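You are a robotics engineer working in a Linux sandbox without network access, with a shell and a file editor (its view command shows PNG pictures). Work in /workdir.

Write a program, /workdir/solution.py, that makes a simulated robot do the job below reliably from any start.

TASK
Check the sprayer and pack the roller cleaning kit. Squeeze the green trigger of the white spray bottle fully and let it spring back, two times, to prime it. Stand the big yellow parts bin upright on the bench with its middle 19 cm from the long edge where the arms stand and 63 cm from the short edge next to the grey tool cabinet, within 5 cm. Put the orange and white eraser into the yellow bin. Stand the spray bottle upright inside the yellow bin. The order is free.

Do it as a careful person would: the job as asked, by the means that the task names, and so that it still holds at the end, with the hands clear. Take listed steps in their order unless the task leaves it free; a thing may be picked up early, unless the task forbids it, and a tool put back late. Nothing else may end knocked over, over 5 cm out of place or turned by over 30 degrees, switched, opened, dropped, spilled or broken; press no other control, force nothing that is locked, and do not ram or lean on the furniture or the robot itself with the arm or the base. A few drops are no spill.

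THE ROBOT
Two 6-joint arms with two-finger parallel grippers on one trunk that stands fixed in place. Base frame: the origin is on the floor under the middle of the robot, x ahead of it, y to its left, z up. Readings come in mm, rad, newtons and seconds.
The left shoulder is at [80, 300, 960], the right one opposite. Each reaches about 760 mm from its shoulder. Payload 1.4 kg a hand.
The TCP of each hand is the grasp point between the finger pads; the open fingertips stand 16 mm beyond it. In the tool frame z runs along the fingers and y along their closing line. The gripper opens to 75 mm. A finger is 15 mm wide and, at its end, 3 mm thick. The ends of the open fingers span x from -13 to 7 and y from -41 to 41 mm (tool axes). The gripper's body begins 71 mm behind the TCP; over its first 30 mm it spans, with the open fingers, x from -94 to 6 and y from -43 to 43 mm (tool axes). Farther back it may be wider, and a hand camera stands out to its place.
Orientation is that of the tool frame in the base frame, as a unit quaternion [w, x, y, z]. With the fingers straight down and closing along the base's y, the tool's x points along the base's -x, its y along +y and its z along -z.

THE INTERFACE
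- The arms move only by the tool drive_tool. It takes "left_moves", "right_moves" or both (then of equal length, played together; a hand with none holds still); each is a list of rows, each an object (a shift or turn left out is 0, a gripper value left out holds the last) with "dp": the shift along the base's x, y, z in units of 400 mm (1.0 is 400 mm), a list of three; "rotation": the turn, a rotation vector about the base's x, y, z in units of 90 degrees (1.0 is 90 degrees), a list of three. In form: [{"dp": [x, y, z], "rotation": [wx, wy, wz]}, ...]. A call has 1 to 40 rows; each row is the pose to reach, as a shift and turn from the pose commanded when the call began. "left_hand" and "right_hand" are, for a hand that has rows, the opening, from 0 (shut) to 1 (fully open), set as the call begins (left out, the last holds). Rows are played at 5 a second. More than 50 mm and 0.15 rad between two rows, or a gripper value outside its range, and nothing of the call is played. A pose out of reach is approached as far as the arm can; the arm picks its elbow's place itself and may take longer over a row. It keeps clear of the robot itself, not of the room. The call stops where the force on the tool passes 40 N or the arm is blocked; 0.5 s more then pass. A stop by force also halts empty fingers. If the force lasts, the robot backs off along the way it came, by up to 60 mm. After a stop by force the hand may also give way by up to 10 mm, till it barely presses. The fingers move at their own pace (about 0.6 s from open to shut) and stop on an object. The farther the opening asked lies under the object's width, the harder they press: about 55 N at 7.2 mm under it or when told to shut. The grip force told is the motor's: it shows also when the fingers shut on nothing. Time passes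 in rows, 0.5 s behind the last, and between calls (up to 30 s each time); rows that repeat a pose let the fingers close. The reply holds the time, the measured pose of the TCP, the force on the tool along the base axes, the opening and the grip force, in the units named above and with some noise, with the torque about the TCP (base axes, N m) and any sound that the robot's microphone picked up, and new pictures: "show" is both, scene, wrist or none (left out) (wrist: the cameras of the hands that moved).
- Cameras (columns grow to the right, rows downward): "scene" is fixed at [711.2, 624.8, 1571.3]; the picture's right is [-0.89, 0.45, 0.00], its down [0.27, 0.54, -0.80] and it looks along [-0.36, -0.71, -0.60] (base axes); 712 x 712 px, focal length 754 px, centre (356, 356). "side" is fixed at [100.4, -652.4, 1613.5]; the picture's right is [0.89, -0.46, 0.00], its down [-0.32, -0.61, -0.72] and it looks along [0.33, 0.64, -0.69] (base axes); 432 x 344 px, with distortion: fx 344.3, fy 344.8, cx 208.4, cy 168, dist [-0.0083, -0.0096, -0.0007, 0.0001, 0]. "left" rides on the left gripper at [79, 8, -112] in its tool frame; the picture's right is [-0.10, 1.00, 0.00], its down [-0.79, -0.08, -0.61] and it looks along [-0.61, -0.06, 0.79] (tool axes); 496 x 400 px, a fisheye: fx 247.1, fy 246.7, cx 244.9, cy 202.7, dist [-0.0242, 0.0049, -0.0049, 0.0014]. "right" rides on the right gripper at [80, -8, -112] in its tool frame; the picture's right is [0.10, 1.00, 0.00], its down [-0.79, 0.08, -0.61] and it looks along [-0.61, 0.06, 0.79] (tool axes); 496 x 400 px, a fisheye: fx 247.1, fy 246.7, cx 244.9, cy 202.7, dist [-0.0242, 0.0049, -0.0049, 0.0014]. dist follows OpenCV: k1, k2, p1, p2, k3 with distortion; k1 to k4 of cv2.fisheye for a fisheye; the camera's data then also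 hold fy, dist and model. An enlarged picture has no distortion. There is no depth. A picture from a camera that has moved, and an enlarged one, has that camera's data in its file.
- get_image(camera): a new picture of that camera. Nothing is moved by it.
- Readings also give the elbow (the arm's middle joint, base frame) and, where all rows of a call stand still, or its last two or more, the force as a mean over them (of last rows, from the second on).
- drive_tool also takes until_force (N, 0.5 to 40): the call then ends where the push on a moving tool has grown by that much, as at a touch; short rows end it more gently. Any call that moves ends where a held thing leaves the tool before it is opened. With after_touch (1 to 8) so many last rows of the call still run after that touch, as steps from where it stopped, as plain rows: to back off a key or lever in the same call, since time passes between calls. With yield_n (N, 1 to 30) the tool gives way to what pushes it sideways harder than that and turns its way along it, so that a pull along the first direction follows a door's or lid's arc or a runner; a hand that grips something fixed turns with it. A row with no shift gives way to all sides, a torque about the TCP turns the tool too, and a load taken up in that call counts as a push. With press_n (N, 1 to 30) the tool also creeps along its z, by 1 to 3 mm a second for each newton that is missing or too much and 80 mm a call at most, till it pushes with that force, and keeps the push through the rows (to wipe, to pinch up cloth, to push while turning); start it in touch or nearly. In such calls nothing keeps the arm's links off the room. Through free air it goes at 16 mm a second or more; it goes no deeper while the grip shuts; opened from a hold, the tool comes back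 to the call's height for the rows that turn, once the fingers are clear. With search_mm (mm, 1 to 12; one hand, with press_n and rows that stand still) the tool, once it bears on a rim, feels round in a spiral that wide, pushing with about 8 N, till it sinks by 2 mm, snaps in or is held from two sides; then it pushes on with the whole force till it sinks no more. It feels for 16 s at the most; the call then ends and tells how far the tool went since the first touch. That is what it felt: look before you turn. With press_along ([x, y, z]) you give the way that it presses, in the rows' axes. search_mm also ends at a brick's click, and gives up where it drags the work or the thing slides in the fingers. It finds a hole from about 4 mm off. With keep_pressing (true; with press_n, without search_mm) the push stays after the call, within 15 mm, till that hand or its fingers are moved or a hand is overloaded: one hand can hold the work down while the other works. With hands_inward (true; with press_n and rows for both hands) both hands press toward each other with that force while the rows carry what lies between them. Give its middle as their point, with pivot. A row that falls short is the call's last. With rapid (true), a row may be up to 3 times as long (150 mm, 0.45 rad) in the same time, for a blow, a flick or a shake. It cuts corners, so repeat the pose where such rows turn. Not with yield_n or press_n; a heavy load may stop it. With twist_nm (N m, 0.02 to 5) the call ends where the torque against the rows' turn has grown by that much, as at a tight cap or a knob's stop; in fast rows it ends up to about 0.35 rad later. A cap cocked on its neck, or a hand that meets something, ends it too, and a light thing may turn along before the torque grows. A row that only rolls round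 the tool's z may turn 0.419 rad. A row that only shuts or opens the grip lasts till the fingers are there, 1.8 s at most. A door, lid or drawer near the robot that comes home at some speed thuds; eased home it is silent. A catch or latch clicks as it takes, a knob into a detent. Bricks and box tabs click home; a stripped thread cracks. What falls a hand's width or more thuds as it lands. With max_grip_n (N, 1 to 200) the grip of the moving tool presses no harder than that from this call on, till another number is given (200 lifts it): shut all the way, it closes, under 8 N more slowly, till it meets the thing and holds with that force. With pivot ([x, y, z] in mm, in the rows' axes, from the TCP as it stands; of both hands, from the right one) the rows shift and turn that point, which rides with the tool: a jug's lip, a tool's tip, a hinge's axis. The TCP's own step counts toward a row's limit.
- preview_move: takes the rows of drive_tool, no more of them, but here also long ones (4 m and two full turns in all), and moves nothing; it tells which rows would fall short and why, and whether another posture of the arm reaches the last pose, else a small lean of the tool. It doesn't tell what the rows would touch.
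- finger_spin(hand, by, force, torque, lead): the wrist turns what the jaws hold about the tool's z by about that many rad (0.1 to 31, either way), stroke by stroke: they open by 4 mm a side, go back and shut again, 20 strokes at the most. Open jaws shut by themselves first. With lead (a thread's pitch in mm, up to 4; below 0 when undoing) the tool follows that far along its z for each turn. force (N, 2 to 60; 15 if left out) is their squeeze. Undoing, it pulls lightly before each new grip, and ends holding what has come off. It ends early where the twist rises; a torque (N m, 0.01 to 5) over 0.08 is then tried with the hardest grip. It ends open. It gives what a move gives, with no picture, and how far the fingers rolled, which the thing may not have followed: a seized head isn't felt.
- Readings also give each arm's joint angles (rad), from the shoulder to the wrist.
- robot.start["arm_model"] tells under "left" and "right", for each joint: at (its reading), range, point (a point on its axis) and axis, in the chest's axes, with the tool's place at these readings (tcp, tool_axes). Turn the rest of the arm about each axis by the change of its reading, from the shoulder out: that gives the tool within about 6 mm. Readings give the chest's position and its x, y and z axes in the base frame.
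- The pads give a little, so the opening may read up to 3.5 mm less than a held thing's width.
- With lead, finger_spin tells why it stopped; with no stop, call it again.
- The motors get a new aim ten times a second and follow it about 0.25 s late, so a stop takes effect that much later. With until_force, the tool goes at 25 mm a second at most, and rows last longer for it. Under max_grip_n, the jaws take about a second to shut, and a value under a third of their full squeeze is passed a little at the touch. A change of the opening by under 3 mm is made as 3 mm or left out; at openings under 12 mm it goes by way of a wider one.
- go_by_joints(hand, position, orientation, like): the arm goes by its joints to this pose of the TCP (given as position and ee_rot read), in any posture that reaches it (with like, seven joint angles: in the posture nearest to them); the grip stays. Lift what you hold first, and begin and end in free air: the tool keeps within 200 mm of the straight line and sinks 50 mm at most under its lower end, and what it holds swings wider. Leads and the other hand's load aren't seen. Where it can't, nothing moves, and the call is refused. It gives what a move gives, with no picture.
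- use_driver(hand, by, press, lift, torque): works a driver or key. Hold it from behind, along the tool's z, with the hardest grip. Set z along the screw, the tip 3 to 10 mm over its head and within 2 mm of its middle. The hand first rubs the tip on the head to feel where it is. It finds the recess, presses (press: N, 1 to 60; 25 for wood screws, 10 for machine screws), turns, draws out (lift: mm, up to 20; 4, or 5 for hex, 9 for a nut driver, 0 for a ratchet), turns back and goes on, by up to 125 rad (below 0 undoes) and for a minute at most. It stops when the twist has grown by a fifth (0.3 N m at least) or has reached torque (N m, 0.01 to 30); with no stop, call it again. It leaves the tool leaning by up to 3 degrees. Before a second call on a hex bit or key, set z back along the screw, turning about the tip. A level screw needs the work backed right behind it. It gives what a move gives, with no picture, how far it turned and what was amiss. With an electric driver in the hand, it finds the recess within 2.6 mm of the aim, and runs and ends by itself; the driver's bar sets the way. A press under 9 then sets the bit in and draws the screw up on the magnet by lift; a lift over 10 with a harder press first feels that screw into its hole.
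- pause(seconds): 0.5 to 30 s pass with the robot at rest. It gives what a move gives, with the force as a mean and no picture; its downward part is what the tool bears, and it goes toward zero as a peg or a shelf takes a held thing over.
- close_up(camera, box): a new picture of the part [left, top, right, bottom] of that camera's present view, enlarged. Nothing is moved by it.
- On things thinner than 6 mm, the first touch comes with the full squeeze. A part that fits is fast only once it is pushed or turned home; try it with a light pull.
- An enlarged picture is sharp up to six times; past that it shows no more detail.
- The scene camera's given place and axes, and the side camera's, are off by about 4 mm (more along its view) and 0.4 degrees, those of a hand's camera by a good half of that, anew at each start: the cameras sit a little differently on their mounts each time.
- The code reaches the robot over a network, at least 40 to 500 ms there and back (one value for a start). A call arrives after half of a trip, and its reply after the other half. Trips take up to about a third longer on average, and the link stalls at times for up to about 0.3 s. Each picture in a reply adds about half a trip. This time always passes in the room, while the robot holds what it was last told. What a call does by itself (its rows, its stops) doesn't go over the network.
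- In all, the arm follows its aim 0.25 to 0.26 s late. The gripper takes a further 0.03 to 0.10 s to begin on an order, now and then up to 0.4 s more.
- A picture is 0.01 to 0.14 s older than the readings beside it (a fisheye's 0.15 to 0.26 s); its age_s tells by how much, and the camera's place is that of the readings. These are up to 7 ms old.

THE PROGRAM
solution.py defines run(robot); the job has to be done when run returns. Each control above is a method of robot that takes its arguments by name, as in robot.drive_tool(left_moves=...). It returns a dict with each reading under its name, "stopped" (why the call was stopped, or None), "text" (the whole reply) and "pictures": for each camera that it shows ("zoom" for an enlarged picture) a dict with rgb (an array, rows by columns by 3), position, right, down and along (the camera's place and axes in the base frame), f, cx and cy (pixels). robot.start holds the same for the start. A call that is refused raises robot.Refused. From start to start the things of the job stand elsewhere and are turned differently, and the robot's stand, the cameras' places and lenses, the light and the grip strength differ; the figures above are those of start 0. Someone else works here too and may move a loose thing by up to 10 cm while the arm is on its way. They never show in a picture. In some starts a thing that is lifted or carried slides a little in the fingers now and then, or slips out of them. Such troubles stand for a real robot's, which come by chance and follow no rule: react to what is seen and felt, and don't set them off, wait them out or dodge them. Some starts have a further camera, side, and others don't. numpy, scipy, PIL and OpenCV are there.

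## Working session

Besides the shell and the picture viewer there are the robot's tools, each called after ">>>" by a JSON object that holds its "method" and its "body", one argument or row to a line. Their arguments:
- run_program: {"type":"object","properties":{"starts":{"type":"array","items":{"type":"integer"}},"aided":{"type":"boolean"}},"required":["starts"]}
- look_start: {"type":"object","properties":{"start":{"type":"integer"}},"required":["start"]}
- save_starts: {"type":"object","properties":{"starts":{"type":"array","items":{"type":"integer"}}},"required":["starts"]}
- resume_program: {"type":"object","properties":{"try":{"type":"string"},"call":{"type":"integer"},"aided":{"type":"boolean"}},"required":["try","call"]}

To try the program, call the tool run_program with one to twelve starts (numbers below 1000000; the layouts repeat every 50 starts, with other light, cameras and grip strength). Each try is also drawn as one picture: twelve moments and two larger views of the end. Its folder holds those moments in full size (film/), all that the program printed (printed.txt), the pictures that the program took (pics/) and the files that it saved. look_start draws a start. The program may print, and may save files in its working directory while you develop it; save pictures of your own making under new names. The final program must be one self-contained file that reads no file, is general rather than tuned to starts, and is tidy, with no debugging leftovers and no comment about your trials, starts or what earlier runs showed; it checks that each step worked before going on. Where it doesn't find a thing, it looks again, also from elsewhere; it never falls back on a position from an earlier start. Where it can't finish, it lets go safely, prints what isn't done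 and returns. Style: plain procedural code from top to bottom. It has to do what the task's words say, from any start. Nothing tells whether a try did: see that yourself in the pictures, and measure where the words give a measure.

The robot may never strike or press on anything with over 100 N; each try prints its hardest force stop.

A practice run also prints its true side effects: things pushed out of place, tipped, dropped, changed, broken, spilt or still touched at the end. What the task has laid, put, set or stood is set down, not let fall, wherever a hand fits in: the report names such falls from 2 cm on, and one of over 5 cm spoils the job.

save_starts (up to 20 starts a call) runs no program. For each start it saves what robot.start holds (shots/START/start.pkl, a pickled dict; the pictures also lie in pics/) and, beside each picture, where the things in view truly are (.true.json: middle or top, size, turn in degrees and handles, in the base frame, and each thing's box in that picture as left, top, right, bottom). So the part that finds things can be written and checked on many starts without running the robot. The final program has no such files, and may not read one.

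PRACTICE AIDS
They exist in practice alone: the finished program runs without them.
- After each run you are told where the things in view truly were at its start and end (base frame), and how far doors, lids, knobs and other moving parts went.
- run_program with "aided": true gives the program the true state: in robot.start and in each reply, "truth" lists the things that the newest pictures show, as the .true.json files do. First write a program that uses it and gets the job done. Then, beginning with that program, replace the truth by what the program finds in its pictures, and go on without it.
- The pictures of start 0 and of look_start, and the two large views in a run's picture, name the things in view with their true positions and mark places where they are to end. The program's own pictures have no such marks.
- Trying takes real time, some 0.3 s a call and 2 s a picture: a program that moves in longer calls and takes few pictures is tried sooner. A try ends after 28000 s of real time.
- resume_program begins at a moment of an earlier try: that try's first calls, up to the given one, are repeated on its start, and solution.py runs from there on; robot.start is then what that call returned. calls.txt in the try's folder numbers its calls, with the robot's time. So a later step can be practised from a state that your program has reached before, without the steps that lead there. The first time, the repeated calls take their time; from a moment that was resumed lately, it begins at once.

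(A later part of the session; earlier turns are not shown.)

```bash
cd /workdir; cat src/p2_models.py src/p3_vision.py; sed -n 326,356p src/p6_steps.py
```

```text
# ---------------------------------------------------------------- solid models

def box(x0, x1, y0, y1, z0, z1):
    return [(x, y, z) for x in (x0, x1) for y in (y0, y1) for z in (z0, z1)]


def prism(profile, half_width):
    return [(x, y, z) for x, z in profile for y in (-half_width, half_width)]


def ring(half_x, half_y, z, power=1.0):
    angles = np.linspace(0, 2 * np.pi, 20, endpoint=False)
    cos, sin = np.cos(angles), np.sin(angles)
    return list(zip(half_x * np.sign(cos) * np.abs(cos) ** power,
                    half_y * np.sign(sin) * np.abs(sin) ** power, [z] * 20))


def make_model(parts, colour=None, spacing=3.0):
    """A union of convex parts, each (points, paint): 1 has the colour, 0 has not, 2 has it in places."""
    planes, starts, edges = [], [], []
    for points, paint in parts:
        hull = ConvexHull(np.array(points, float))
        starts.append(sum(map(len, planes)))
        planes.append(np.unique(hull.equations.round(5), axis=0))
        for face, others in enumerate(hull.neighbors):
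            for other in others[others > face]:
                normals = hull.equations[[face, other], :3]
                if normals[0] @ normals[1] > 0.9999 or paint == 2:
                    continue
                a, b = hull.points[np.intersect1d(hull.simplices[face], hull.simplices[other])]
                count = max(1, round(np.linalg.norm(b - a) / spacing))
                edges += [(a + (b - a) * (k + 0.5) / count, unit(b - a), *normals) for k in range(count)]
    painted = np.vstack([points for points, paint in parts if paint == 1] or [parts[0][0]])
    middle = (painted.min(0) + painted.max(0)) / 2
    return {"planes": np.vstack(planes), "starts": starts, "edges": np.array(edges), "colour": colour,
            "paints": np.array([paint for _, paint in parts]), "middle": middle,
            "radius": np.linalg.norm(painted - middle, axis=1).max()}


def bin_model():
    """The parts bin: origin under its middle, the low front wall toward +x."""
    def tapered(points):
        return [(x * (1 - 0.04 * (1 - z / 125)), y * (1 - 0.06 * (1 - z / 125)), z) for x, y, z in points]
    parts = [box(-115.5, 115.5, -73, 73, 0, 3), box(-116.5, -114, -72, 72, 0, 125),
             box(114, 116.5, -72, 72, 0, 70)]
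    for side in (-1, 1):
        parts += [box(-114, 114, side * 72, side * 74.5, 0, 125),
                  box(114, 116.5, side * 63.5, side * 72, 0, 125)]
    label = box(115, 117.5, -55, 55, 32, 57)
    return make_model([(tapered(p), 1) for p in parts] + [(tapered(label), 0)], "yellow", 8.0)


def sprayer_model(pulled=0.0):
    """The spray bottle: origin under its neck, the nozzle toward +x, the trigger pulled by so many degrees."""
    def swung(points):
        pivot = np.array([36.0, 0.0, 248.0])
        return (np.array(points) - pivot) @ turn([0, pulled, 0]).T + pivot
    green = [ring(16.5, 16.5, 206) + ring(16.5, 16.5, 224.5),
             ring(13.51, 13.51, 205.99) + ring(13.51, 13.51, 207),
             ring(10.5, 10.5, 224) + ring(10.5, 10.5, 240),
             box(44, 58, -7.5, 7.5, 250.5, 265.5),
             swung(prism([(29.5, 248), (39, 248), (46.7, 220), (39.5, 220)], 6.5)),
             swung(prism([(39.5, 220), (46.7, 220), (43.5, 199.5), (38.5, 199.5)], 6.5))]
    white = [prism([(-36, 243), (-29, 262), (-24, 266), (42, 270), (44, 268), (44, 247), (13, 237.5),
                    (-19, 235.5)], 11),
             prism([(-36, 243), (-19, 235.5), (-35, 224.5), (-39, 225), (-41, 229)], 11),
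             ring(13.5, 13.5, 182) + ring(13.5, 13.5, 206),
             ring(13.5, 13.5, 182) + ring(50, 28, 120, 0.8) + ring(52, 29, 100, 0.8)]
    labelled = ring(52, 29, 100, 0.8) + ring(52, 29, 0, 0.8)
    return make_model([(p, 1) for p in green] + [(p, 0) for p in white] + [(labelled, 2)], "green", 2.0)


def eraser_model():
    """The eraser: origin under its middle, the bare white end toward +x."""
    sections = [(-31.2, -30.5, 0), (-30.5, 7.7, 1), (7.7, 31, 0)]
    return make_model([(box(x0, x1, -11, 11, 0, 11.7), paint) for x0, x1, paint in sections], "orange", 2.0)


def hand_model(opening):
    """The fingers and the gripper's body in the tool frame, a little larger than they are."""
    parts = [box(-96, 9, -56, 56, -100, -58)]
    for side in (-1, 1):
        inner = side * (opening / 2 - 1.5)
        parts.append(box(-8, 9, inner, inner + side * 7, 17, 18) + box(-92, 9, inner, inner + side * 24, -60, -59))
    return make_model([(p, 0) for p in parts], spacing=100.0)


def cast(model, origin, rays):
    """Paint (-1 for none) and distance of what each ray meets first, in the model's frame."""
    normals = model["planes"][:, :3]
    slope = rays @ normals.T
    slope[np.abs(slope) < 1e-9] = 1e-9
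    reach = -(normals @ origin + model["planes"][:, 3]) / slope
    enter = np.maximum.reduceat(np.where(slope < 0, reach, -np.inf), model["starts"], axis=1)
    leave = np.minimum.reduceat(np.where(slope > 0, reach, np.inf), model["starts"], axis=1)
    enter[(enter > leave) | (leave < 0)] = np.inf
    distance = enter.min(1)
    return np.where(np.isfinite(distance), model["paints"][enter.argmin(1)], -1), distance


def distance_to(model, pose, points):
    """A lower bound of each point's distance from the model."""
    heights = apply(np.linalg.inv(pose), points) @ model["planes"][:, :3].T + model["planes"][:, 3]
    return np.maximum.reduceat(heights, model["starts"], axis=1).min(1)


BIN = bin_model()
SPRAYER = sprayer_model()
ERASER = eraser_model()
MODELS = {"bin": BIN, "sprayer": SPRAYER, "eraser": ERASER}
STANDING = [make_pose(UP * BENCH_Z)]
FALLEN_AXIS = 27.0  # the height of a fallen sprayer's axis over the bench
FALLEN = [make_pose(UP * (BENCH_Z + FALLEN_AXIS), turn([side, 0, 0])) for side in (-90, 90)]


# ---------------------------------------------------------------- pictures

GREY_TINT = np.array([0.963, 1.0, 1.013])  # of the floor and the walls, through a camera without a colour cast


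def white_balance(rgb):
    """Channel gains that take a camera's colour cast out. The coolest large part of its picture is the grey room."""
    pixels = cv2.blur(rgb.astype(np.float32), (5, 5)).reshape(-1, 3)
    pixels = pixels[(pixels.min(1) > 40) & (pixels.max(1) < 245)]
    tints = pixels / pixels[:, 1:2]
    warmth = tints[:, 0] / tints[:, 2]
    low, high = np.percentile(warmth, [4, 16])
    return (GREY_TINT / np.median(tints[(warmth >= low) & (warmth <= high)], 0)).astype(np.float32)


def make_view(picture, gains, tool=None, opening=75.0):
    """A picture with its camera's axes, its colour scores (over 0 on the colour) and the hand in it."""
    view = dict(picture)
    view["axes"] = Rotation.from_matrix(np.array([picture[k] for k in ("right", "down", "along")])).as_matrix()
    view["position"] = np.array(picture["position"], float)
    view["tool"] = tool
    view["hand"] = None if tool is None else hand_model(opening)
    rgb = view["smooth"] = cv2.GaussianBlur(picture["rgb"] * gains, (0, 0), 0.8) + 6
    red, yellow = np.log(rgb[..., 0] / rgb[..., 1]), np.log(rgb[..., 1] / rgb[..., 2])
    view["yellow"] = np.minimum.reduce([yellow - 0.53, 2 * (0.43 - red), 2 * (red + 0.02)])
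    lettering = np.ones((2 * int(picture["f"] / 350) + 1,) * 2)
    view["orange"] = cv2.morphologyEx(np.minimum(red - 0.37, yellow - 0.4 * red), cv2.MORPH_CLOSE, lettering)
    view["green"] = np.minimum.reduce([0.5 * yellow - red - 0.15, -2 * red - 0.04, 2 * yellow - 0.06])
    view["warmth"] = red + yellow
    view["wood"] = np.minimum.reduce([red + yellow - 0.23, 2 * (0.52 - yellow), 2 * (0.36 - red), 2 * yellow - red])
    return view


def lens(view, radius):
    """Radial distortion: of the angle for a fisheye, else of its tangent."""
    k = view.get("dist")
    if k is None:
        return radius
    terms = k if view.get("model") == "fisheye" else (k[0], k[1], k[4])
    return radius * (1 + sum(term * radius ** (2 * n + 2) for n, term in enumerate(terms)))


def project(view, points):
    """Pixels (column, row) of points; far outside the picture for points behind the camera."""
    local = (np.asarray(points, float) - view["position"]) @ view["axes"].T
    angle = np.arctan2(np.linalg.norm(local[..., :2], axis=-1), local[..., 2])[..., None]
    radius = np.minimum(angle, 1.4) if view.get("model") == "fisheye" else np.tan(np.minimum(angle, 1.1))
    offset = unit(local[..., :2]) * lens(view, radius)
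    return offset * [view["f"], view.get("fy", view["f"])] + [view["cx"] - 0.5, view["cy"] - 0.5]


def sight(view, pixels):
    """Unit rays through pixels."""
    offset = (np.asarray(pixels, float) + 0.5 - [view["cx"], view["cy"]]) / [view["f"], view.get("fy", view["f"])]
    seen = np.linalg.norm(offset, axis=-1, keepdims=True)
    radius = seen.copy()
    for _ in range(5):
        radius += seen - lens(view, radius)
    angle = radius if view.get("model") == "fisheye" else np.arctan(radius)
    return np.concatenate([unit(offset) * np.sin(angle), np.cos(angle)], axis=-1) @ view["axes"]


def on_level(view, pixels, z):
    """Where the rays through pixels meet the height z; far away where they do not."""
    rays = sight(view, pixels)
    reach = (z - view["position"][2]) / np.where(np.abs(rays[..., 2:]) < 1e-6, 1e-6, rays[..., 2:])
    return view["position"] + rays * np.where(reach > 0, reach, 1e5)


def in_sight(view, pixels, distance):
    """Which pixels lie in the picture and show that distance without the own hand in front."""
    height, width = view["rgb"].shape[:2]
    clear = (pixels > 1).all(1) & (pixels < [width - 2, height - 2]).all(1)
    if view.get("model") == "fisheye":
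        clear &= np.linalg.norm(pixels - [view["cx"], view["cy"]], axis=1) < 1.04 * view["f"]
    if view["hand"] is not None:
        origin = apply(np.linalg.inv(view["tool"]), view["position"])
        clear &= cast(view["hand"], origin, sight(view, pixels) @ view["tool"][:3, :3])[1] >= distance
    return clear


def sample(image, pixels):
    return cv2.remap(image, pixels[..., 0].astype(np.float32), pixels[..., 1].astype(np.float32),
                     cv2.INTER_LINEAR, borderMode=cv2.BORDER_REPLICATE)


def pixel_size(view, point):
    return np.linalg.norm(point - view["position"]) / view["f"]


# ---------------------------------------------------------------- fitting a model to pictures

def render(view, model, pose, pixels):
    origin = apply(np.linalg.inv(pose), view["position"])
    return cast(model, origin, sight(view, pixels) @ pose[:3, :3])


def pixel_grid(centre, step, half_count):
    offsets = np.arange(-half_count, half_count + 1) * step
    return np.stack(np.meshgrid(offsets + centre[0], offsets + centre[1]), axis=-1)


def overlap(view, model, pose):
    """Samples of the colour in both model and picture, in the model alone, and in the picture alone."""
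    middle = apply(pose, model["middle"])
    step = 1.2 * model["radius"] / pixel_size(view, middle) / 35
    grid = pixel_grid(project(view, middle), step, 35)
    paint, distance = render(view, model, pose, grid.reshape(-1, 2))
    distance = np.where(paint < 0, np.linalg.norm(middle - view["position"]), distance)
    usable = in_sight(view, grid.reshape(-1, 2), distance) & (paint != 2)
    seen = sample(view[model["colour"]], grid).ravel() > 0
    around = cv2.dilate((paint == 1).reshape(71, 71).astype(np.uint8), np.ones((13, 13))).ravel() > 0
    tinted = sample(view["warmth"], grid).ravel() > 0.3
    return np.array([(usable & seen & (paint == 1)).sum(),
                     (usable & ~seen & (paint == 1)).sum() + 0.3 * (usable & tinted & (paint == 0)).sum(),
                     (usable & seen & around & (paint != 1)).sum()])


def agreement(view, model, pose):
    """From 0 to 1: how well the model at this pose covers its colour in the picture."""
    both, missing, extra = overlap(view, model, pose)
    return both / (both + missing + extra + 5)


def outline(view, model, pose):
    """Visible points on the border of the model's colour, with the picture's direction out of it."""
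    origin = apply(np.linalg.inv(pose), view["position"])
    points, tangents, first, second = model["edges"].transpose(1, 0, 2)
    facing = np.minimum(((points - origin) * first).sum(1), ((points - origin) * second).sum(1)) < 0
    points, tangents = points[facing], tangents[facing]
    across = unit(np.cross(tangents, points - origin))
    distance = np.linalg.norm(points - origin, axis=1)
    paint_a, reach_a = cast(model, origin, unit(points - 0.04 * across - origin))
    paint_b, reach_b = cast(model, origin, unit(points + 0.04 * across - origin))
    border = ((paint_a == 1) != (paint_b == 1)) & (paint_a != 2) & (paint_b != 2)
    border &= np.minimum(reach_a, reach_b) > distance - 1.5
    pixels = project(view, apply(pose, points))
    border &= in_sight(view, pixels, distance)
    along = unit(project(view, apply(pose, points + 0.1 * tangents)) - pixels)
    normals = np.c_[along[:, 1], -along[:, 0]]
    outward = project(view, apply(pose, points + across * np.where(paint_a == 1, 0.1, -0.1)[:, None])) - pixels
    normals *= np.sign((outward * normals).sum(1))[:, None]
    return points[border], pixels[border], normals[border]


def border_offsets(score, pixels, normals, reach):
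    """How far along each normal the colour's nearest border lies; nan where there is none."""
    steps = np.linspace(-reach, reach, 2 * int(min(40, reach * 1.5) + 2) + 1)
    values = sample(score, pixels[:, None] + steps[:, None] * normals[:, None])
    falls = (values[:, :-1] > 0) & (values[:, 1:] <= 0)
    places = steps[:-1] + (steps[1] - steps[0]) * values[:, :-1] / np.maximum(values[:, :-1] - values[:, 1:], 1e-6)
    places = np.where(falls, places, np.inf)
    nearest = places[np.arange(len(places)), np.abs(places).argmin(1)]
    return np.where(np.isfinite(nearest), nearest, np.nan)


def contrast_offsets(rgb, pixels, normals, reach):
    """How far along each normal the sharpest change of the picture lies; nan where there is none."""
    steps = np.linspace(-reach, reach, 26)
    values = sample(rgb, pixels[:, None] + steps[:, None] * normals[:, None])
    change = np.linalg.norm(np.diff(values, axis=1), axis=2)
    weight = np.maximum(change - 0.7 * change.max(1, keepdims=True), 0) + 1e-9
    places = (weight * (steps[1:] + steps[:-1]) / 2).sum(1) / weight.sum(1)
    return np.where(change.sum(1) > 18, places, np.nan)


def nudged(pose, change, about):
    """The pose shifted by change[:3] and turned by change[3:] about a point of the thing."""
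    axes = turn(change[3:]) @ pose[:3, :3]
    return make_pose(apply(pose, about) + change[:3] - axes @ about, axes)


def refine(view, model, pose, prior, leeway, reach):
    """Pull the model's outline onto the colour's border, from reach mm off, then onto the sharp edges.

    leeway holds how far the three shifts and three turns are expected to differ from prior.
    """
    about = model["middle"]
    passes = [(reach * part, False) for part in (1, 1, 0.7, 0.5, 0.3, 0.2)] + [(2.2, True), (1.6, True), (1.2, True)]
    for span, sharp in passes:
        points, pixels, normals = outline(view, model, pose)
        if len(points) < 8:
            break
        size = pixel_size(view, apply(pose, about))
        span = max(span / size, 2.5)
        gaps = (contrast_offsets(view["smooth"], pixels, normals, span) if sharp
                else border_offsets(view[model["colour"]], pixels, normals, span))
        slopes = np.array([((project(view, apply(nudged(pose, change, about), points)) - pixels) * normals).sum(1)
                           for change in 0.1 * np.eye(6)]).T / 0.1
        noise = 1.5 * max(1.0, 0.01 * model["radius"] / size) * np.hypot(1, gaps / (0.3 * span))
        found = np.isfinite(gaps)
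        drift = np.r_[apply(prior, about) - apply(pose, about), turn_vector(prior[:3, :3] @ pose[:3, :3].T)]
        change = np.linalg.lstsq(np.vstack([(slopes / noise[:, None])[found], np.diag(1 / np.array(leeway))]),
                                 np.r_[(gaps / noise)[found], drift / leeway], rcond=None)[0]
        pose = nudged(pose, change, about)
    return pose


def best_shift(view, model, pose):
    """Slide the model's picture over the colour. Gives the match (0 to 1) and the pose moved to it."""
    middle = apply(pose, model["middle"])
    centre = project(view, middle)
    step = 1.2 * model["radius"] / pixel_size(view, middle) / 18
    paint = render(view, model, pose, pixel_grid(centre, step, 18).reshape(-1, 2))[0].reshape(37, 37)
    shape = (paint == 1).astype(np.float32)
    around = cv2.dilate(shape, np.ones((7, 7))) * (paint != 2)
    seen = (sample(view[model["colour"]], pixel_grid(centre, step, 32)) > 0).astype(np.float32)
    both = cv2.matchTemplate(seen, shape, cv2.TM_CCORR)
    match = both / (shape.sum() + cv2.matchTemplate(seen, around.astype(np.float32), cv2.TM_CCORR) - both + 1)
    row, column = np.unravel_index(match.argmax(), match.shape)
    pixel = centre + step * np.array([column - 14, row - 14])
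    if view["tool"] is None:
        spot = on_level(view, pixel, middle[2])
    else:
        spot = view["position"] + sight(view, pixel) * np.linalg.norm(middle - view["position"])
    return match.max(), shifted(pose, spot - middle)


def within_work_area(point):
    return 200 < point[0] < 900 and abs(point[1]) < 800


def spots_behind(view, pixel, z):
    """Places at about the height z that a pixel may show: a nearly level ray allows several."""
    ray = sight(view, pixel)
    if abs(ray[2]) > 0.35:
        return [on_level(view, pixel, z)]
    return [view["position"] + ray * reach for reach in 120 * 1.25 ** np.arange(12)
            if abs(view["position"][2] + ray[2] * reach - z) < 20 + 0.1 * reach]


def guesses(view, model, rests):
    """Rough poses, best first, from the patches of the model's colour. rests: the ways it can rest."""
    mask = cv2.morphologyEx((view[model["colour"]] > 0).astype(np.uint8), cv2.MORPH_OPEN, np.ones((2, 2)))
    _, _, stats, centres = cv2.connectedComponentsWithStats(mask)
    patches = [k for k in np.argsort(-stats[:, 4]) if k > 0 and stats[k, 4] >= 10][:10]
    found = []
    for rest in rests:
        middle, tried = apply(rest, model["middle"]), []
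        for patch in patches:
            for spot in spots_behind(view, centres[patch], middle[2]):
                area = stats[patch, 4] * (pixel_size(view, spot) / model["radius"]) ** 2
                if not within_work_area(spot) or not 0.08 < area < 5 or any(
                        np.linalg.norm(spot - other) < 0.4 * model["radius"] for other in tried):
                    continue
                tried.append(spot)
                for yaw in range(0, 360, 15):
                    pose = make_pose([0, 0, 0], turn(UP * yaw)) @ rest
                    found.append(best_shift(view, model, shifted(pose, spot - apply(pose, model["middle"]))))
    return [pose for match, pose in sorted(found, key=lambda item: -item[0]) if match > 0.2]


def fit(view, model, guess, tilt=3.0, spin=30.0):
    """The pose near a guess that explains the picture best, and how well (0 to 1).

    In a hand's picture a resting thing may seem raised and tilted, as the hand is not quite where it is read.
    """
    leeway = [40, 40, 0.3, 0.1, 0.1, spin] if view["tool"] is None else [40, 40, 15, tilt, tilt, spin]
    pose = refine(view, model, guess, guess, leeway, 0.25 * model["radius"])
    if model is ERASER:
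        pose = best_of([(way, whiteness_of_end(view, way)) for way in (pose, reversed_pose(model, pose))])[0]
    return pose, agreement(view, model, pose)


def whiteness_of_end(view, pose):
    """How much blue the picture has where the eraser's bare end should be."""
    return sample(view["smooth"][..., 2], project(view, apply(pose, [box(13, 27, -6, 6, 11, 12)]))).mean()


def reversed_pose(model, pose):
    """The same thing turned end for end about the middle of its colour."""
    return nudged(pose, np.array([0, 0, 0, 0, 0, 180.0]), model["middle"])


def search(view, model, rests):
    """The pose anywhere in the picture that explains it best, and how well (0 to 1)."""
    tried, fits = [], [(None, 0.0)]
    for guess in guesses(view, model, rests):
        if len(tried) < 5 and not any(alike(model, guess, other, 0.5 * model["radius"], 40) for other in tried):
            tried.append(guess)
            fits.append(fit(view, model, guess))
    if best_of(fits)[1] > 0:
        fits.append(fit(view, model, reversed_pose(model, best_of(fits)[0])))
    return best_of(fits)


def alike(model, first, second, distance, angle):
    return (np.linalg.norm(apply(first, model["middle"]) - apply(second, model["middle"])) < distance
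            and np.linalg.norm(turn_vector(first[:3, :3] @ second[:3, :3].T)) < angle)


# ---------------------------------------------------------------- the bin

def wall_grip(middle, azimuth, dip, early):
    """A grip on a wall of the bin, so many mm before the middle of its rim, leaning along the wall."""
    axes = hand_axes(azimuth, dip)
    return make_pose(middle - early * direction(azimuth) - 25 * UP - 16 * axes[:, 2], axes)


WALL_GRIPS = ([wall_grip([0, side * 72.8, 125], azimuth, dip, early)
               for dip, early in ((62, 0), (48, 55), (38, 48)) for side in (-1, 1) for azimuth in (0, 180)]
              + [wall_grip([-113, 0, 125], azimuth, dip, early)
                 for dip, early in ((62, 0), (48, 20), (38, 8)) for azimuth in (90, -90)]
              + [wall_grip([113, 0, 72], azimuth, 62, -8) for azimuth in (90, -90)])
BIN_STOPS = [(80, 8)]
WALL_WIDTHS = (SHUT, 13)
BIN_WEIGHT_N = 2.5
BIN_FLOOR = 3.5


def eraser_grip(azimuth, dip):
    """A grip on the eraser with the fingertips just over the bench; across it, a little past its middle."""
    axes = hand_axes(azimuth, dip)
    ahead = 12 if azimuth % 180 == 0 else 0
    tips = axes @ [7, 0, 16] * UP + axes @ [0, 0, 12] * (1 - UP)
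    return make_pose(ahead * direction(azimuth) + UP * 1.5 - tips, axes)


ERASER_LAY = make_pose([63, 0, 3], turn(UP * 180)) @ eraser_grip(0, 56)
ERASER_GATE = make_pose([62, 0, 110], hand_axes(180, 48))
BIN_APPROACH = shifted(ERASER_GATE, [95, 0, 30])
```

```bash
cd /workdir; cp solution.py final_v2.py; md5sum solution.py
```

```text
086854f1e42a4be2727d43f6ff492a63  solution.py
```

>>> {"method": "run_program", "body": {
  "starts": [32,33,34,35,36,37,38,39,40,41]
}}

```text
start 32: the program ran to its end; ended at 318 s after 172 calls; force stops 0; side effects: none; picture: runs/030_start32/film.png
truly, at the start (base frame, mm): cleaner spray trigger middle [517.0, 325.0, 1085.0], turned to -0.0 degrees (shut 0.0, open 20.0); parts bin middle [532.0, -259.0, 922.0], turned 91.0 degrees; workbench front strip top [510.0, 150.0, 860.0], turned -90.0 degrees; eraser middle [444.0, 233.0, 866.0], turned 67.0 degrees; cleaner spray middle [551.0, 340.0, 995.0], turned 25.0 degrees; small hex key middle [691.0, -231.0, 861.0], turned -75.0 degrees; yellow disc left tip middle [680.0, -434.0, 861.0], turned to -0.0 degrees (shut 0.0, open 50.0); blue disc right wing middle [695.0, -201.0, 861.0], turned to -0.0 degrees (shut 0.0, open 50.0); yellow disc left wing middle [676.0, -459.0, 861.0], turned to -0.0 degrees (shut 0.0, open 50.0); blue scoring disc middle [701.0, -168.0, 861.0], turned -50.0 degrees; yellow disc right tip middle [705.0, -425.0, 861.0], turned to -0.0 degrees (shut 0.0, open 50.0); blue disc right tip middle [719.0, -210.0, 861.0], turned to -0.0 degrees (shut 0.0, open 50.0); light test card middle [685.0, 480.0, 860.0], its own corners [[658.0, 523.0, 860.0], [664.0, 433.0, 860.0], [712.0, 437.0, 860.0], [706.0, 527.0, 860.0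]], 100% lying open; yellow scoring disc middle [707.0, -470.0, 861.0], turned 110.0 degrees; tommy bar middle [745.0, -320.0, 863.0], turned 8.0 degrees; yellow disc right wing middle [724.0, -441.0, 861.0], turned to -0.0 degrees (shut 0.0, open 50.0)
truly, at the end (base frame, mm): cleaner spray trigger middle [583.0, -81.0, 1089.0], turned to -0.0 degrees (shut 0.0, open 20.0); parts bin middle [579.0, -85.0, 922.0], turned -139.0 degrees; workbench front strip top [510.0, 150.0, 860.0], turned -90.0 degrees; eraser middle [548.0, -44.0, 870.0], turned 41.0 degrees; cleaner spray middle [606.0, -109.0, 999.0], turned -51.0 degrees; small hex key middle [691.0, -231.0, 861.0], turned -75.0 degrees
truly, parts that move: cleaner spray trigger turns from 0 (shut) to 20 (open) degrees: -0 at the start, -0 to 20 on the way, -0 at the end; yellow disc left tip turns from 0 (shut) to 50 (open) degrees: -0 at the start, -0 to -0 on the way, -0 at the end; blue disc right wing turns from 0 (shut) to 50 (open) degrees: -0 at the start, -0 to -0 on the way, -0 at the end; yellow disc left wing turns from 0 (shut) to 50 (open) degrees: -0 at the start, -0 to -0 on the way, -0 at the end; yellow disc right tip turns from 0 (shut) to 50 (open) degrees: -0 at the start, -0 to -0 on the way, -0 at the end; blue disc right tip turns from 0 (shut) to 50 (open) degrees: -0 at the start, -0 to -0 on the way, -0 at the end; yellow disc right wing turns from 0 (shut) to 50 (open) degrees: -0 at the start, -0 to -0 on the way, -0 at the end; blue disc left tip turns from 0 (shut) to 50 (open) degrees: -0 at the start, -0 to -0 on the way, -0 at the end
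Trouble: the eraser is not where it was seen.
Done: the sprayer is primed and stands, with the eraser, in the bin at its place.

start 33: the program ran to its end; ended at 290 s after 142 calls; force stops 0; side effects: none; picture: runs/030_start33/film.png
truly, at the start (base frame, mm): cleaner spray trigger middle [568.0, 195.0, 1085.0], turned to -0.0 degrees (shut 0.0, open 20.0); parts bin middle [517.0, -252.0, 922.0], turned -90.0 degrees; workbench front strip top [510.0, 150.0, 860.0], turned -90.0 degrees; eraser middle [490.0, 212.0, 866.0], turned 149.0 degrees; cleaner spray middle [605.0, 199.0, 995.0], turned 6.0 degrees; light test card middle [685.0, 480.0, 860.0], its own corners [[658.0, 523.0, 860.0], [664.0, 433.0, 860.0], [712.0, 437.0, 860.0], [706.0, 527.0, 860.0]], 100% lying open; small hex key middle [691.0, -231.0, 861.0], turned -75.0 degrees; blue disc right wing middle [695.0, -201.0, 861.0], turned to -0.0 degrees (shut 0.0, open 50.0); medium test card middle [685.0, 590.0, 860.0], its own corners [[666.0, 637.0, 860.0], [656.0, 548.0, 860.0], [704.0, 543.0, 860.0], [714.0, 632.0, 860.0]], 100% lying open; blue scoring disc middle [701.0, -168.0, 861.0], turned -50.0 degrees; blue disc right tip middle [719.0, -210.0, 861.0], turned to -0.0 degrees (shut 0.0, open 50.0); yellow disc left tip middle [680.0, -434.0, 861.0], turned to -0.0 degrees (shut 0.0, open 50.0); yellow disc left wing middle [676.0, -459.0, 861.0], turned to -0.0 degrees (shut 0.0, open 50.0); blue disc left wing middle [735.0, -169.0, 861.0], turned to -0.0 degrees (shut 0.0, open 50.0); blue disc left tip middle [739.0, -194.0, 861.0], turned to -0.0 degrees (shut 0.0, open 50.0); yellow disc right tip middle [705.0, -425.0, 861.0], turned to -0.0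 degrees (shut 0.0, open 50.0)
truly, at the end (base frame, mm): cleaner spray trigger middle [571.0, -69.0, 1089.0], turned to -0.0 degrees (shut 0.0, open 20.0); parts bin middle [565.0, -69.0, 922.0], turned -126.0 degrees; workbench front strip top [510.0, 150.0, 860.0], turned -90.0 degrees; eraser middle [514.0, -33.0, 870.0], turned 144.0 degrees; cleaner spray middle [601.0, -90.0, 999.0], turned -36.0 degrees
truly, parts that move: cleaner spray trigger turns from 0 (shut) to 20 (open) degrees: -0 at the start, -0 to 20 on the way, -0 at the end; blue disc right wing turns from 0 (shut) to 50 (open) degrees: -0 at the start, -0 to -0 on the way, -0 at the end; blue disc right tip turns from 0 (shut) to 50 (open) degrees: -0 at the start, -0 to -0 on the way, -0 at the end; yellow disc left tip turns from 0 (shut) to 50 (open) degrees: -0 at the start, -0 to -0 on the way, -0 at the end; yellow disc left wing turns from 0 (shut) to 50 (open) degrees: -0 at the start, -0 to -0 on the way, -0 at the end; blue disc left wing turns from 0 (shut) to 50 (open) degrees: -0 at the start, -0 to -0 on the way, -0 at the end; blue disc left tip turns from 0 (shut) to 50 (open) degrees: -0 at the start, -0 to -0 on the way, -0 at the end; yellow disc right tip turns from 0 (shut) to 50 (open) degrees: -0 at the start, -0 to -0 on the way, -0 at the end
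Done: the sprayer is primed and stands, with the eraser, in the bin at its place.

start 34: the program ran to its end; ended at 386 s after 201 calls; force stops 0; side effects: none; picture: runs/030_start34/film.png
truly, at the start (base frame, mm): cleaner spray trigger middle [592.0, 253.0, 1085.0], turned to -0.0 degrees (shut 0.0, open 20.0); parts bin middle [485.0, -219.0, 922.0], turned -2.0 degrees; workbench front strip top [510.0, 200.0, 860.0], turned -90.0 degrees; eraser middle [494.0, 294.0, 866.0], turned 157.0 degrees; cleaner spray middle [600.0, 217.0, 995.0], turned -79.0 degrees; light test card middle [685.0, 530.0, 860.0], its own corners [[658.0, 573.0, 860.0], [664.0, 483.0, 860.0], [712.0, 487.0, 860.0], [706.0, 577.0, 860.0]], 100% lying open; yellow disc left tip middle [680.0, -384.0, 861.0], turned to -0.0 degrees (shut 0.0, open 50.0); yellow disc left wing middle [676.0, -409.0, 861.0], turned to -0.0 degrees (shut 0.0, open 50.0); small hex key middle [691.0, -181.0, 861.0], turned -75.0 degrees; yellow disc right tip middle [705.0, -375.0, 861.0], turned to -0.0 degrees (shut 0.0, open 50.0); blue disc right wing middle [695.0, -151.0, 861.0], turned to -0.0 degrees (shut 0.0, open 50.0); yellow scoring disc middle [707.0, -420.0, 861.0], turned 110.0 degrees; yellow disc right wing middle [724.0, -391.0, 861.0], turned to -0.0 degrees (shut 0.0, open 50.0); blue scoring disc middle [701.0, -118.0, 861.0], turned -50.0 degrees; blue disc right tip middle [719.0, -160.0, 861.0], turned to -0.0 degrees (shut 0.0, open 50.0); tommy bar middle [745.0, -270.0, 863.0], turned 8.0 degrees
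truly, at the end (base frame, mm): cleaner spray trigger middle [559.0, -22.0, 1089.0], turned to -0.0 degrees (shut 0.0, open 20.0); parts bin middle [573.0, -11.0, 922.0], turned -119.0 degrees; workbench front strip top [510.0, 200.0, 860.0], turned -90.0 degrees; eraser middle [519.0, 18.0, 870.0], turned 151.0 degrees; cleaner spray middle [593.0, -36.0, 999.0], turned -23.0 degrees
truly, parts that move: cleaner spray trigger turns from 0 (shut) to 20 (open) degrees: -0 at the start, -0 to 20 on the way, -0 at the end; yellow disc left tip turns from 0 (shut) to 50 (open) degrees: -0 at the start, -0 to -0 on the way, -0 at the end; yellow disc left wing turns from 0 (shut) to 50 (open) degrees: -0 at the start, -0 to -0 on the way, -0 at the end; yellow disc right tip turns from 0 (shut) to 50 (open) degrees: -0 at the start, -0 to -0 on the way, -0 at the end; blue disc right wing turns from 0 (shut) to 50 (open) degrees: -0 at the start, -0 to -0 on the way, -0 at the end; yellow disc right wing turns from 0 (shut) to 50 (open) degrees: -0 at the start, -0 to -0 on the way, -0 at the end; blue disc right tip turns from 0 (shut) to 50 (open) degrees: -0 at the start, -0 to -0 on the way, -0 at the end; plain shaft turns from 0 (shut) to 360 (open) degrees: -0 at the start, -0 to -0 on the way, -0 at the end
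Trouble: the eraser is not where it was seen.
Trouble: the left arm was stopped in row 7 (left hand): the held thing left the tool; the commanded pose is now the measured one.
Done: the sprayer is primed and stands, with the eraser, in the bin at its place.

start 35: the program ran to its end; ended at 248 s after 135 calls; force stops 0; side effects: none; picture: runs/030_start35/film.png
truly, at the start (base frame, mm): cleaner spray trigger middle [562.0, 365.0, 1085.0], turned to -0.0 degrees (shut 0.0, open 20.0); parts bin middle [531.0, -114.0, 922.0], turned 91.0 degrees; workbench front strip top [510.0, 200.0, 860.0], turned -90.0 degrees; eraser middle [436.0, 143.0, 866.0], turned 104.0 degrees; cleaner spray middle [533.0, 387.0, 995.0], turned 142.0 degrees; yellow disc left tip middle [680.0, -384.0, 861.0], turned to -0.0 degrees (shut 0.0, open 50.0); yellow disc left wing middle [676.0, -409.0, 861.0], turned to -0.0 degrees (shut 0.0, open 50.0); small hex key middle [691.0, -181.0, 861.0], turned -75.0 degrees; yellow disc right tip middle [705.0, -375.0, 861.0], turned to -0.0 degrees (shut 0.0, open 50.0); yellow scoring disc middle [707.0, -420.0, 861.0], turned 110.0 degrees; blue disc right wing middle [695.0, -151.0, 861.0], turned to -0.0 degrees (shut 0.0, open 50.0); yellow disc right wing middle [724.0, -391.0, 861.0], turned to -0.0 degrees (shut 0.0, open 50.0); tommy bar middle [745.0, -270.0, 863.0], turned 8.0 degrees; blue disc right tip middle [719.0, -160.0, 861.0], turned to -0.0 degrees (shut 0.0, open 50.0); blue scoring disc middle [701.0, -118.0, 861.0], turned -50.0 degrees; light test card middle [685.0, 530.0, 860.0], its own corners [[658.0, 573.0, 860.0], [664.0, 483.0, 860.0], [712.0, 487.0, 860.0], [706.0, 577.0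, 860.0]], 100% lying open
truly, at the end (base frame, mm): cleaner spray trigger middle [611.0, -65.0, 1089.0], turned to -0.0 degrees (shut 0.0, open 20.0); parts bin middle [562.0, -11.0, 922.0], turned -133.0 degrees; workbench front strip top [510.0, 200.0, 860.0], turned -90.0 degrees; eraser middle [519.0, 33.0, 870.0], turned 137.0 degrees; cleaner spray middle [584.0, -40.0, 999.0], turned 137.0 degrees
truly, parts that move: cleaner spray trigger turns from 0 (shut) to 20 (open) degrees: -0 at the start, -0 to 20 on the way, -0 at the end; yellow disc left tip turns from 0 (shut) to 50 (open) degrees: -0 at the start, -0 to -0 on the way, -0 at the end; yellow disc left wing turns from 0 (shut) to 50 (open) degrees: -0 at the start, -0 to -0 on the way, -0 at the end; yellow disc right tip turns from 0 (shut) to 50 (open) degrees: -0 at the start, -0 to -0 on the way, -0 at the end; blue disc right wing turns from 0 (shut) to 50 (open) degrees: -0 at the start, -0 to -0 on the way, -0 at the end; yellow disc right wing turns from 0 (shut) to 50 (open) degrees: -0 at the start, -0 to -0 on the way, -0 at the end; blue disc right tip turns from 0 (shut) to 50 (open) degrees: -0 at the start, -0 to -0 on the way, -0 at the end; blue disc left tip turns from 0 (shut) to 50 (open) degrees: -0 at the start, -0 to -0 on the way, -0 at the end
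Done: the sprayer is primed and stands, with the eraser, in the bin at its place.

start 36: the program ran to its end; ended at 275 s after 159 calls; force stops 0; side effects: none; picture: runs/030_start36/film.png
truly, at the start (base frame, mm): cleaner spray trigger middle [486.0, 234.0, 1085.0], turned to -0.0 degrees (shut 0.0, open 20.0); parts bin middle [503.0, -292.0, 922.0], turned 0.0 degrees; workbench front strip top [510.0, 150.0, 860.0], turned -90.0 degrees; eraser middle [513.0, 158.0, 866.0], turned -26.0 degrees; cleaner spray middle [522.0, 242.0, 995.0], turned 11.0 degrees; small hex key middle [691.0, -231.0, 861.0], turned -75.0 degrees; yellow disc left tip middle [680.0, -434.0, 861.0], turned to -0.0 degrees (shut 0.0, open 50.0); blue disc right wing middle [695.0, -201.0, 861.0], turned to -0.0 degrees (shut 0.0, open 50.0); yellow disc left wing middle [676.0, -459.0, 861.0], turned to -0.0 degrees (shut 0.0, open 50.0); blue scoring disc middle [701.0, -168.0, 861.0], turned -50.0 degrees; yellow disc right tip middle [705.0, -425.0, 861.0], turned to -0.0 degrees (shut 0.0, open 50.0); light test card middle [685.0, 480.0, 860.0], its own corners [[658.0, 523.0, 860.0], [664.0, 433.0, 860.0], [712.0, 437.0, 860.0], [706.0, 527.0, 860.0]], 100% lying open; blue disc right tip middle [719.0, -210.0, 861.0], turned to -0.0 degrees (shut 0.0, open 50.0); yellow scoring disc middle [707.0, -470.0, 861.0], turned 110.0 degrees; tommy bar middle [745.0, -320.0, 863.0], turned 8.0 degrees; yellow disc right wing middle [724.0, -441.0, 861.0], turned to -0.0 degrees (shut 0.0, open 50.0)
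truly, at the end (base frame, mm): cleaner spray trigger middle [582.0, -53.0, 1089.0], turned to -0.0 degrees (shut 0.0, open 20.0); parts bin middle [569.0, -70.0, 922.0], turned -124.0 degrees; workbench front strip top [510.0, 150.0, 860.0], turned -90.0 degrees; eraser middle [517.0, -37.0, 870.0], turned -33.0 degrees; cleaner spray middle [610.0, -76.0, 999.0], turned -39.0 degrees
truly, parts that move: cleaner spray trigger turns from 0 (shut) to 20 (open) degrees: -0 at the start, -0 to 20 on the way, -0 at the end; yellow disc left tip turns from 0 (shut) to 50 (open) degrees: -0 at the start, -0 to -0 on the way, -0 at the end; blue disc right wing turns from 0 (shut) to 50 (open) degrees: -0 at the start, -0 to -0 on the way, -0 at the end; yellow disc left wing turns from 0 (shut) to 50 (open) degrees: -0 at the start, -0 to -0 on the way, -0 at the end; yellow disc right tip turns from 0 (shut) to 50 (open) degrees: -0 at the start, -0 to -0 on the way, -0 at the end; blue disc right tip turns from 0 (shut) to 50 (open) degrees: -0 at the start, -0 to -0 on the way, -0 at the end; yellow disc right wing turns from 0 (shut) to 50 (open) degrees: -0 at the start, -0 to -0 on the way, -0 at the end; blue disc left tip turns from 0 (shut) to 50 (open) degrees: -0 at the start, -0 to -0 on the way, -0 at the end
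Done: the sprayer is primed and stands, with the eraser, in the bin at its place.

start 37: the program ran to its end; ended at 343 s after 191 calls; force stops 0; side effects: none; picture: runs/030_start37/film.png
truly, at the start (base frame, mm): cleaner spray trigger middle [525.0, 230.0, 1085.0], turned to -0.0 degrees (shut 0.0, open 20.0); parts bin middle [537.0, -293.0, 922.0], turned 93.0 degrees; workbench front strip top [510.0, 150.0, 860.0], turned -90.0 degrees; eraser middle [567.0, 133.0, 866.0], turned 16.0 degrees; cleaner spray middle [492.0, 214.0, 995.0], turned -154.0 degrees; small hex key middle [691.0, -231.0, 861.0], turned -75.0 degrees; yellow disc left tip middle [680.0, -434.0, 861.0], turned to -0.0 degrees (shut 0.0, open 50.0); yellow disc left wing middle [676.0, -459.0, 861.0], turned to -0.0 degrees (shut 0.0, open 50.0); blue disc right wing middle [695.0, -201.0, 861.0], turned to -0.0 degrees (shut 0.0, open 50.0); light test card middle [685.0, 480.0, 860.0], its own corners [[658.0, 523.0, 860.0], [664.0, 433.0, 860.0], [712.0, 437.0, 860.0], [706.0, 527.0, 860.0]], 100% lying open; yellow disc right tip middle [705.0, -425.0, 861.0], turned to -0.0 degrees (shut 0.0, open 50.0); blue scoring disc middle [701.0, -168.0, 861.0], turned -50.0 degrees; blue disc right tip middle [719.0, -210.0, 861.0], turned to -0.0 degrees (shut 0.0, open 50.0); yellow scoring disc middle [707.0, -470.0, 861.0], turned 110.0 degrees; tommy bar middle [745.0, -320.0, 863.0], turned 8.0 degrees; yellow disc right wing middle [724.0, -441.0, 861.0], turned to -0.0 degrees (shut 0.0, open 50.0)
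truly, at the end (base frame, mm): cleaner spray trigger middle [603.0, -130.0, 1089.0], turned to -0.0 degrees (shut 0.0, open 20.0); parts bin middle [560.0, -77.0, 922.0], turned -140.0 degrees; workbench front strip top [510.0, 150.0, 860.0], turned -90.0 degrees; eraser middle [520.0, -25.0, 870.0], turned -51.0 degrees; cleaner spray middle [577.0, -104.0, 999.0], turned 135.0 degrees
truly, parts that move: cleaner spray trigger turns from 0 (shut) to 20 (open) degrees: -0 at the start, -0 to 20 on the way, -0 at the end; yellow disc left tip turns from 0 (shut) to 50 (open) degrees: -0 at the start, -0 to -0 on the way, -0 at the end; yellow disc left wing turns from 0 (shut) to 50 (open) degrees: -0 at the start, -0 to -0 on the way, -0 at the end; blue disc right wing turns from 0 (shut) to 50 (open) degrees: -0 at the start, -0 to -0 on the way, -0 at the end; yellow disc right tip turns from 0 (shut) to 50 (open) degrees: -0 at the start, -0 to -0 on the way, -0 at the end; blue disc right tip turns from 0 (shut) to 50 (open) degrees: -0 at the start, -0 to -0 on the way, -0 at the end; yellow disc right wing turns from 0 (shut) to 50 (open) degrees: -0 at the start, -0 to -0 on the way, -0 at the end; blue disc left tip turns from 0 (shut) to 50 (open) degrees: -0 at the start, -0 to -0 on the way, -0 at the end
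Trouble: the left arm was stopped in row 6 (left hand): the held thing left the tool; the commanded pose is now the measured one.
Trouble: the left arm was stopped in row 7 (left hand): the held thing left the tool; the commanded pose is now the measured one.
Done: the sprayer is primed and stands, with the eraser, in the bin at its place.

start 38: the program ran to its end; ended at 326 s after 208 calls; force stops 0; side effects: none; picture: runs/030_start38/film.png
truly, at the start (base frame, mm): cleaner spray trigger middle [591.0, 220.0, 1085.0], turned to -0.0 degrees (shut 0.0, open 20.0); parts bin middle [541.0, -168.0, 922.0], turned 91.0 degrees; workbench front strip top [510.0, 150.0, 860.0], turned -90.0 degrees; eraser middle [431.0, 93.0, 866.0], turned -106.0 degrees; cleaner spray middle [598.0, 183.0, 995.0], turned -80.0 degrees; light test card middle [685.0, 480.0, 860.0], its own corners [[658.0, 523.0, 860.0], [664.0, 433.0, 860.0], [712.0, 437.0, 860.0], [706.0, 527.0, 860.0]], 100% lying open; small hex key middle [691.0, -231.0, 861.0], turned -75.0 degrees; yellow disc left tip middle [680.0, -434.0, 861.0], turned to -0.0 degrees (shut 0.0, open 50.0); blue disc right wing middle [695.0, -201.0, 861.0], turned to -0.0 degrees (shut 0.0, open 50.0); yellow disc left wing middle [676.0, -459.0, 861.0], turned to -0.0 degrees (shut 0.0, open 50.0); medium test card middle [685.0, 590.0, 860.0], its own corners [[666.0, 637.0, 860.0], [656.0, 548.0, 860.0], [704.0, 543.0, 860.0], [714.0, 632.0, 860.0]], 100% lying open; blue scoring disc middle [701.0, -168.0, 861.0], turned -50.0 degrees; yellow disc right tip middle [705.0, -425.0, 861.0], turned to -0.0 degrees (shut 0.0, open 50.0); blue disc right tip middle [719.0, -210.0, 861.0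], turned to -0.0 degrees (shut 0.0, open 50.0); yellow scoring disc middle [707.0, -470.0, 861.0], turned 110.0 degrees; tommy bar middle [745.0, -320.0, 863.0], turned 8.0 degrees
truly, at the end (base frame, mm): cleaner spray trigger middle [575.0, -57.0, 1089.0], turned to -0.0 degrees (shut 0.0, open 20.0); parts bin middle [568.0, -66.0, 922.0], turned -125.0 degrees; workbench front strip top [510.0, 150.0, 860.0], turned -90.0 degrees; eraser middle [527.0, -37.0, 870.0], turned -125.0 degrees; cleaner spray middle [605.0, -78.0, 999.0], turned -35.0 degrees
truly, parts that move: cleaner spray trigger turns from 0 (shut) to 20 (open) degrees: -0 at the start, -0 to 20 on the way, -0 at the end; yellow disc left tip turns from 0 (shut) to 50 (open) degrees: -0 at the start, -0 to -0 on the way, -0 at the end; blue disc right wing turns from 0 (shut) to 50 (open) degrees: -0 at the start, -0 to -0 on the way, -0 at the end; yellow disc left wing turns from 0 (shut) to 50 (open) degrees: -0 at the start, -0 to -0 on the way, -0 at the end; yellow disc right tip turns from 0 (shut) to 50 (open) degrees: -0 at the start, -0 to -0 on the way, -0 at the end; blue disc right tip turns from 0 (shut) to 50 (open) degrees: -0 at the start, -0 to -0 on the way, -0 at the end; yellow disc right wing turns from 0 (shut) to 50 (open) degrees: -0 at the start, -0 to -0 on the way, -0 at the end; blue disc left tip turns from 0 (shut) to 50 (open) degrees: -0 at the start, -0 to -0 on the way, -0 at the end
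Trouble: the bin has been moved.
Done: the sprayer is primed and stands, with the eraser, in the bin at its place.

start 39: the program ran to its end; ended at 250 s after 141 calls; force stops 0; side effects: none; picture: runs/030_start39/film.png
truly, at the start (base frame, mm): cleaner spray trigger middle [598.0, 237.0, 1085.0], turned to -0.0 degrees (shut 0.0, open 20.0); parts bin middle [480.0, -320.0, 922.0], turned -90.0 degrees; workbench front strip top [460.0, 100.0, 860.0], turned -90.0 degrees; eraser middle [433.0, 142.0, 866.0], turned -171.0 degrees; cleaner spray middle [577.0, 206.0, 995.0], turned -123.0 degrees; light test card middle [635.0, 430.0, 860.0], its own corners [[608.0, 473.0, 860.0], [614.0, 383.0, 860.0], [662.0, 387.0, 860.0], [656.0, 477.0, 860.0]], 100% lying open; yellow disc left wing middle [626.0, -509.0, 861.0], turned to -0.0 degrees (shut 0.0, open 50.0); yellow disc left tip middle [630.0, -484.0, 861.0], turned to -0.0 degrees (shut 0.0, open 50.0); medium test card middle [635.0, 540.0, 860.0], its own corners [[616.0, 587.0, 860.0], [606.0, 498.0, 860.0], [654.0, 493.0, 860.0], [664.0, 582.0, 860.0]], 100% lying open
truly, at the end (base frame, mm): cleaner spray trigger middle [605.0, -164.0, 1089.0], turned to -0.0 degrees (shut 0.0, open 20.0); parts bin middle [521.0, -140.0, 922.0], turned -134.0 degrees; workbench front strip top [460.0, 100.0, 860.0], turned -90.0 degrees; eraser middle [478.0, -98.0, 870.0], turned 135.0 degrees; cleaner spray middle [577.0, -141.0, 999.0], turned 140.0 degrees; small hex key middle [641.0, -281.0, 861.0], turned -75.0 degrees; blue disc right wing middle [645.0, -251.0, 861.0], turned to -0.0 degrees (shut 0.0, open 50.0); blue scoring disc middle [651.0, -218.0, 861.0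], turned -50.0 degrees; blue disc right tip middle [669.0, -260.0, 861.0], turned to -0.0 degrees (shut 0.0, open 50.0)
truly, parts that move: cleaner spray trigger turns from 0 (shut) to 20 (open) degrees: -0 at the start, -0 to 20 on the way, -0 at the end; yellow disc left wing turns from 0 (shut) to 50 (open) degrees: -0 at the start, -0 to -0 on the way, -0 at the end; yellow disc left tip turns from 0 (shut) to 50 (open) degrees: -0 at the start, -0 to -0 on the way, -0 at the end; blue disc right wing turns from 0 (shut) to 50 (open) degrees: -0 at the start, -0 to -0 on the way, -0 at the end; blue disc right tip turns from 0 (shut) to 50 (open) degrees: -0 at the start, -0 to -0 on the way, -0 at the end; yellow disc right tip turns from 0 (shut) to 50 (open) degrees: -0 at the start, -0 to -0 on the way, -0 at the end; yellow disc right wing turns from 0 (shut) to 50 (open) degrees: -0 at the start, -0 to -0 on the way, -0 at the end; left anvil wheel turns from 0 (shut) to 360 (open) degrees: -0 at the start, -0 to -0 on the way, -0 at the end
Trouble: the bin is not where it was seen.
Done: the sprayer is primed and stands, with the eraser, in the bin at its place.

start 40: the program ran to its end; ended at 369 s after 208 calls; force stops 0; side effects: none; picture: runs/030_start40/film.png
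truly, at the start (base frame, mm): cleaner spray trigger middle [687.0, 216.0, 1085.0], turned to -0.0 degrees (shut 0.0, open 20.0); parts bin middle [577.0, -252.0, 922.0], turned 93.0 degrees; workbench front strip top [610.0, 250.0, 860.0], turned -90.0 degrees; eraser middle [534.0, 293.0, 866.0], turned 3.0 degrees; cleaner spray middle [657.0, 237.0, 995.0], turned 146.0 degrees
truly, at the end (base frame, mm): cleaner spray trigger middle [732.0, 15.0, 1089.0], turned to -0.0 degrees (shut 0.0, open 20.0); parts bin middle [652.0, 40.0, 922.0], turned -101.0 degrees; workbench front strip top [610.0, 250.0, 860.0], turned -90.0 degrees; eraser middle [591.0, 52.0, 870.0], turned -10.0 degrees; cleaner spray middle [696.0, 24.0, 999.0], turned 166.0 degrees
truly, parts that move: cleaner spray trigger turns from 0 (shut) to 20 (open) degrees: -0 at the start, -0 to 20 on the way, -0 at the end; yellow disc left wing turns from 0 (shut) to 50 (open) degrees: -0 at the start, -0 to -0 on the way, -0 at the end; yellow disc left tip turns from 0 (shut) to 50 (open) degrees: -0 at the start, -0 to -0 on the way, -0 at the end; yellow disc right tip turns from 0 (shut) to 50 (open) degrees: -0 at the start, -0 to -0 on the way, -0 at the end; plain shaft turns from 0 (shut) to 360 (open) degrees: -0 at the start, -0 to -0 on the way, -0 at the end; grooved roller turns from 0 (shut) to 360 (open) degrees: -0 at the start, -0 to -0 on the way, -0 at the end; roller sleeve slides from 0 (shut) to 55 (open) mm: 0 at the start, 0 to 0 on the way, 0 at the end; left anvil wheel turns from 0 (shut) to 360 (open) degrees: -0 at the start, -0 to -0 on the way, -0 at the end
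Trouble: the bin is not where it was seen.
Done: the sprayer is primed and stands, with the eraser, in the bin at its place.

start 41: the program ran to its end; ended at 270 s after 157 calls; force stops 0; side effects: none; picture: runs/030_start41/film.png
truly, at the start (base frame, mm): cleaner spray trigger middle [514.0, 306.0, 1085.0], turned to -0.0 degrees (shut 0.0, open 20.0); parts bin middle [504.0, -277.0, 922.0], turned 88.0 degrees; workbench front strip top [510.0, 150.0, 860.0], turned -90.0 degrees; eraser middle [495.0, 91.0, 866.0], turned -170.0 degrees; cleaner spray middle [547.0, 322.0, 995.0], turned 25.0 degrees
truly, at the end (base frame, mm): cleaner spray trigger middle [580.0, -64.0, 1089.0], turned to -0.0 degrees (shut 0.0, open 20.0); parts bin middle [565.0, -78.0, 922.0], turned -138.0 degrees; workbench front strip top [510.0, 150.0, 860.0], turned -90.0 degrees; eraser middle [524.0, -29.0, 870.0], turned 131.0 degrees; cleaner spray middle [606.0, -91.0, 999.0], turned -46.0 degrees
truly, parts that move: cleaner spray trigger turns from 0 (shut) to 20 (open) degrees: -0 at the start, -0 to 20 on the way, -0 at the end; yellow disc left wing turns from 0 (shut) to 50 (open) degrees: -0 at the start, -0 to -0 on the way, -0 at the end; yellow disc left tip turns from 0 (shut) to 50 (open) degrees: -0 at the start, -0 to -0 on the way, -0 at the end; yellow disc right tip turns from 0 (shut) to 50 (open) degrees: -0 at the start, -0 to -0 on the way, -0 at the end; yellow disc right wing turns from 0 (shut) to 50 (open) degrees: -0 at the start, -0 to -0 on the way, -0 at the end; blue disc right wing turns from 0 (shut) to 50 (open) degrees: -0 at the start, -0 to -0 on the way, -0 at the end; left anvil wheel turns from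 0 (shut) to 360 (open) degrees: -0 at the start, -0 to -0 on the way, -0 at the end; plain shaft turns from 0 (shut) to 360 (open) degrees: -0 at the start, -0 to -0 on the way, -0 at the end
Done: the sprayer is primed and stands, with the eraser, in the bin at its place.
```

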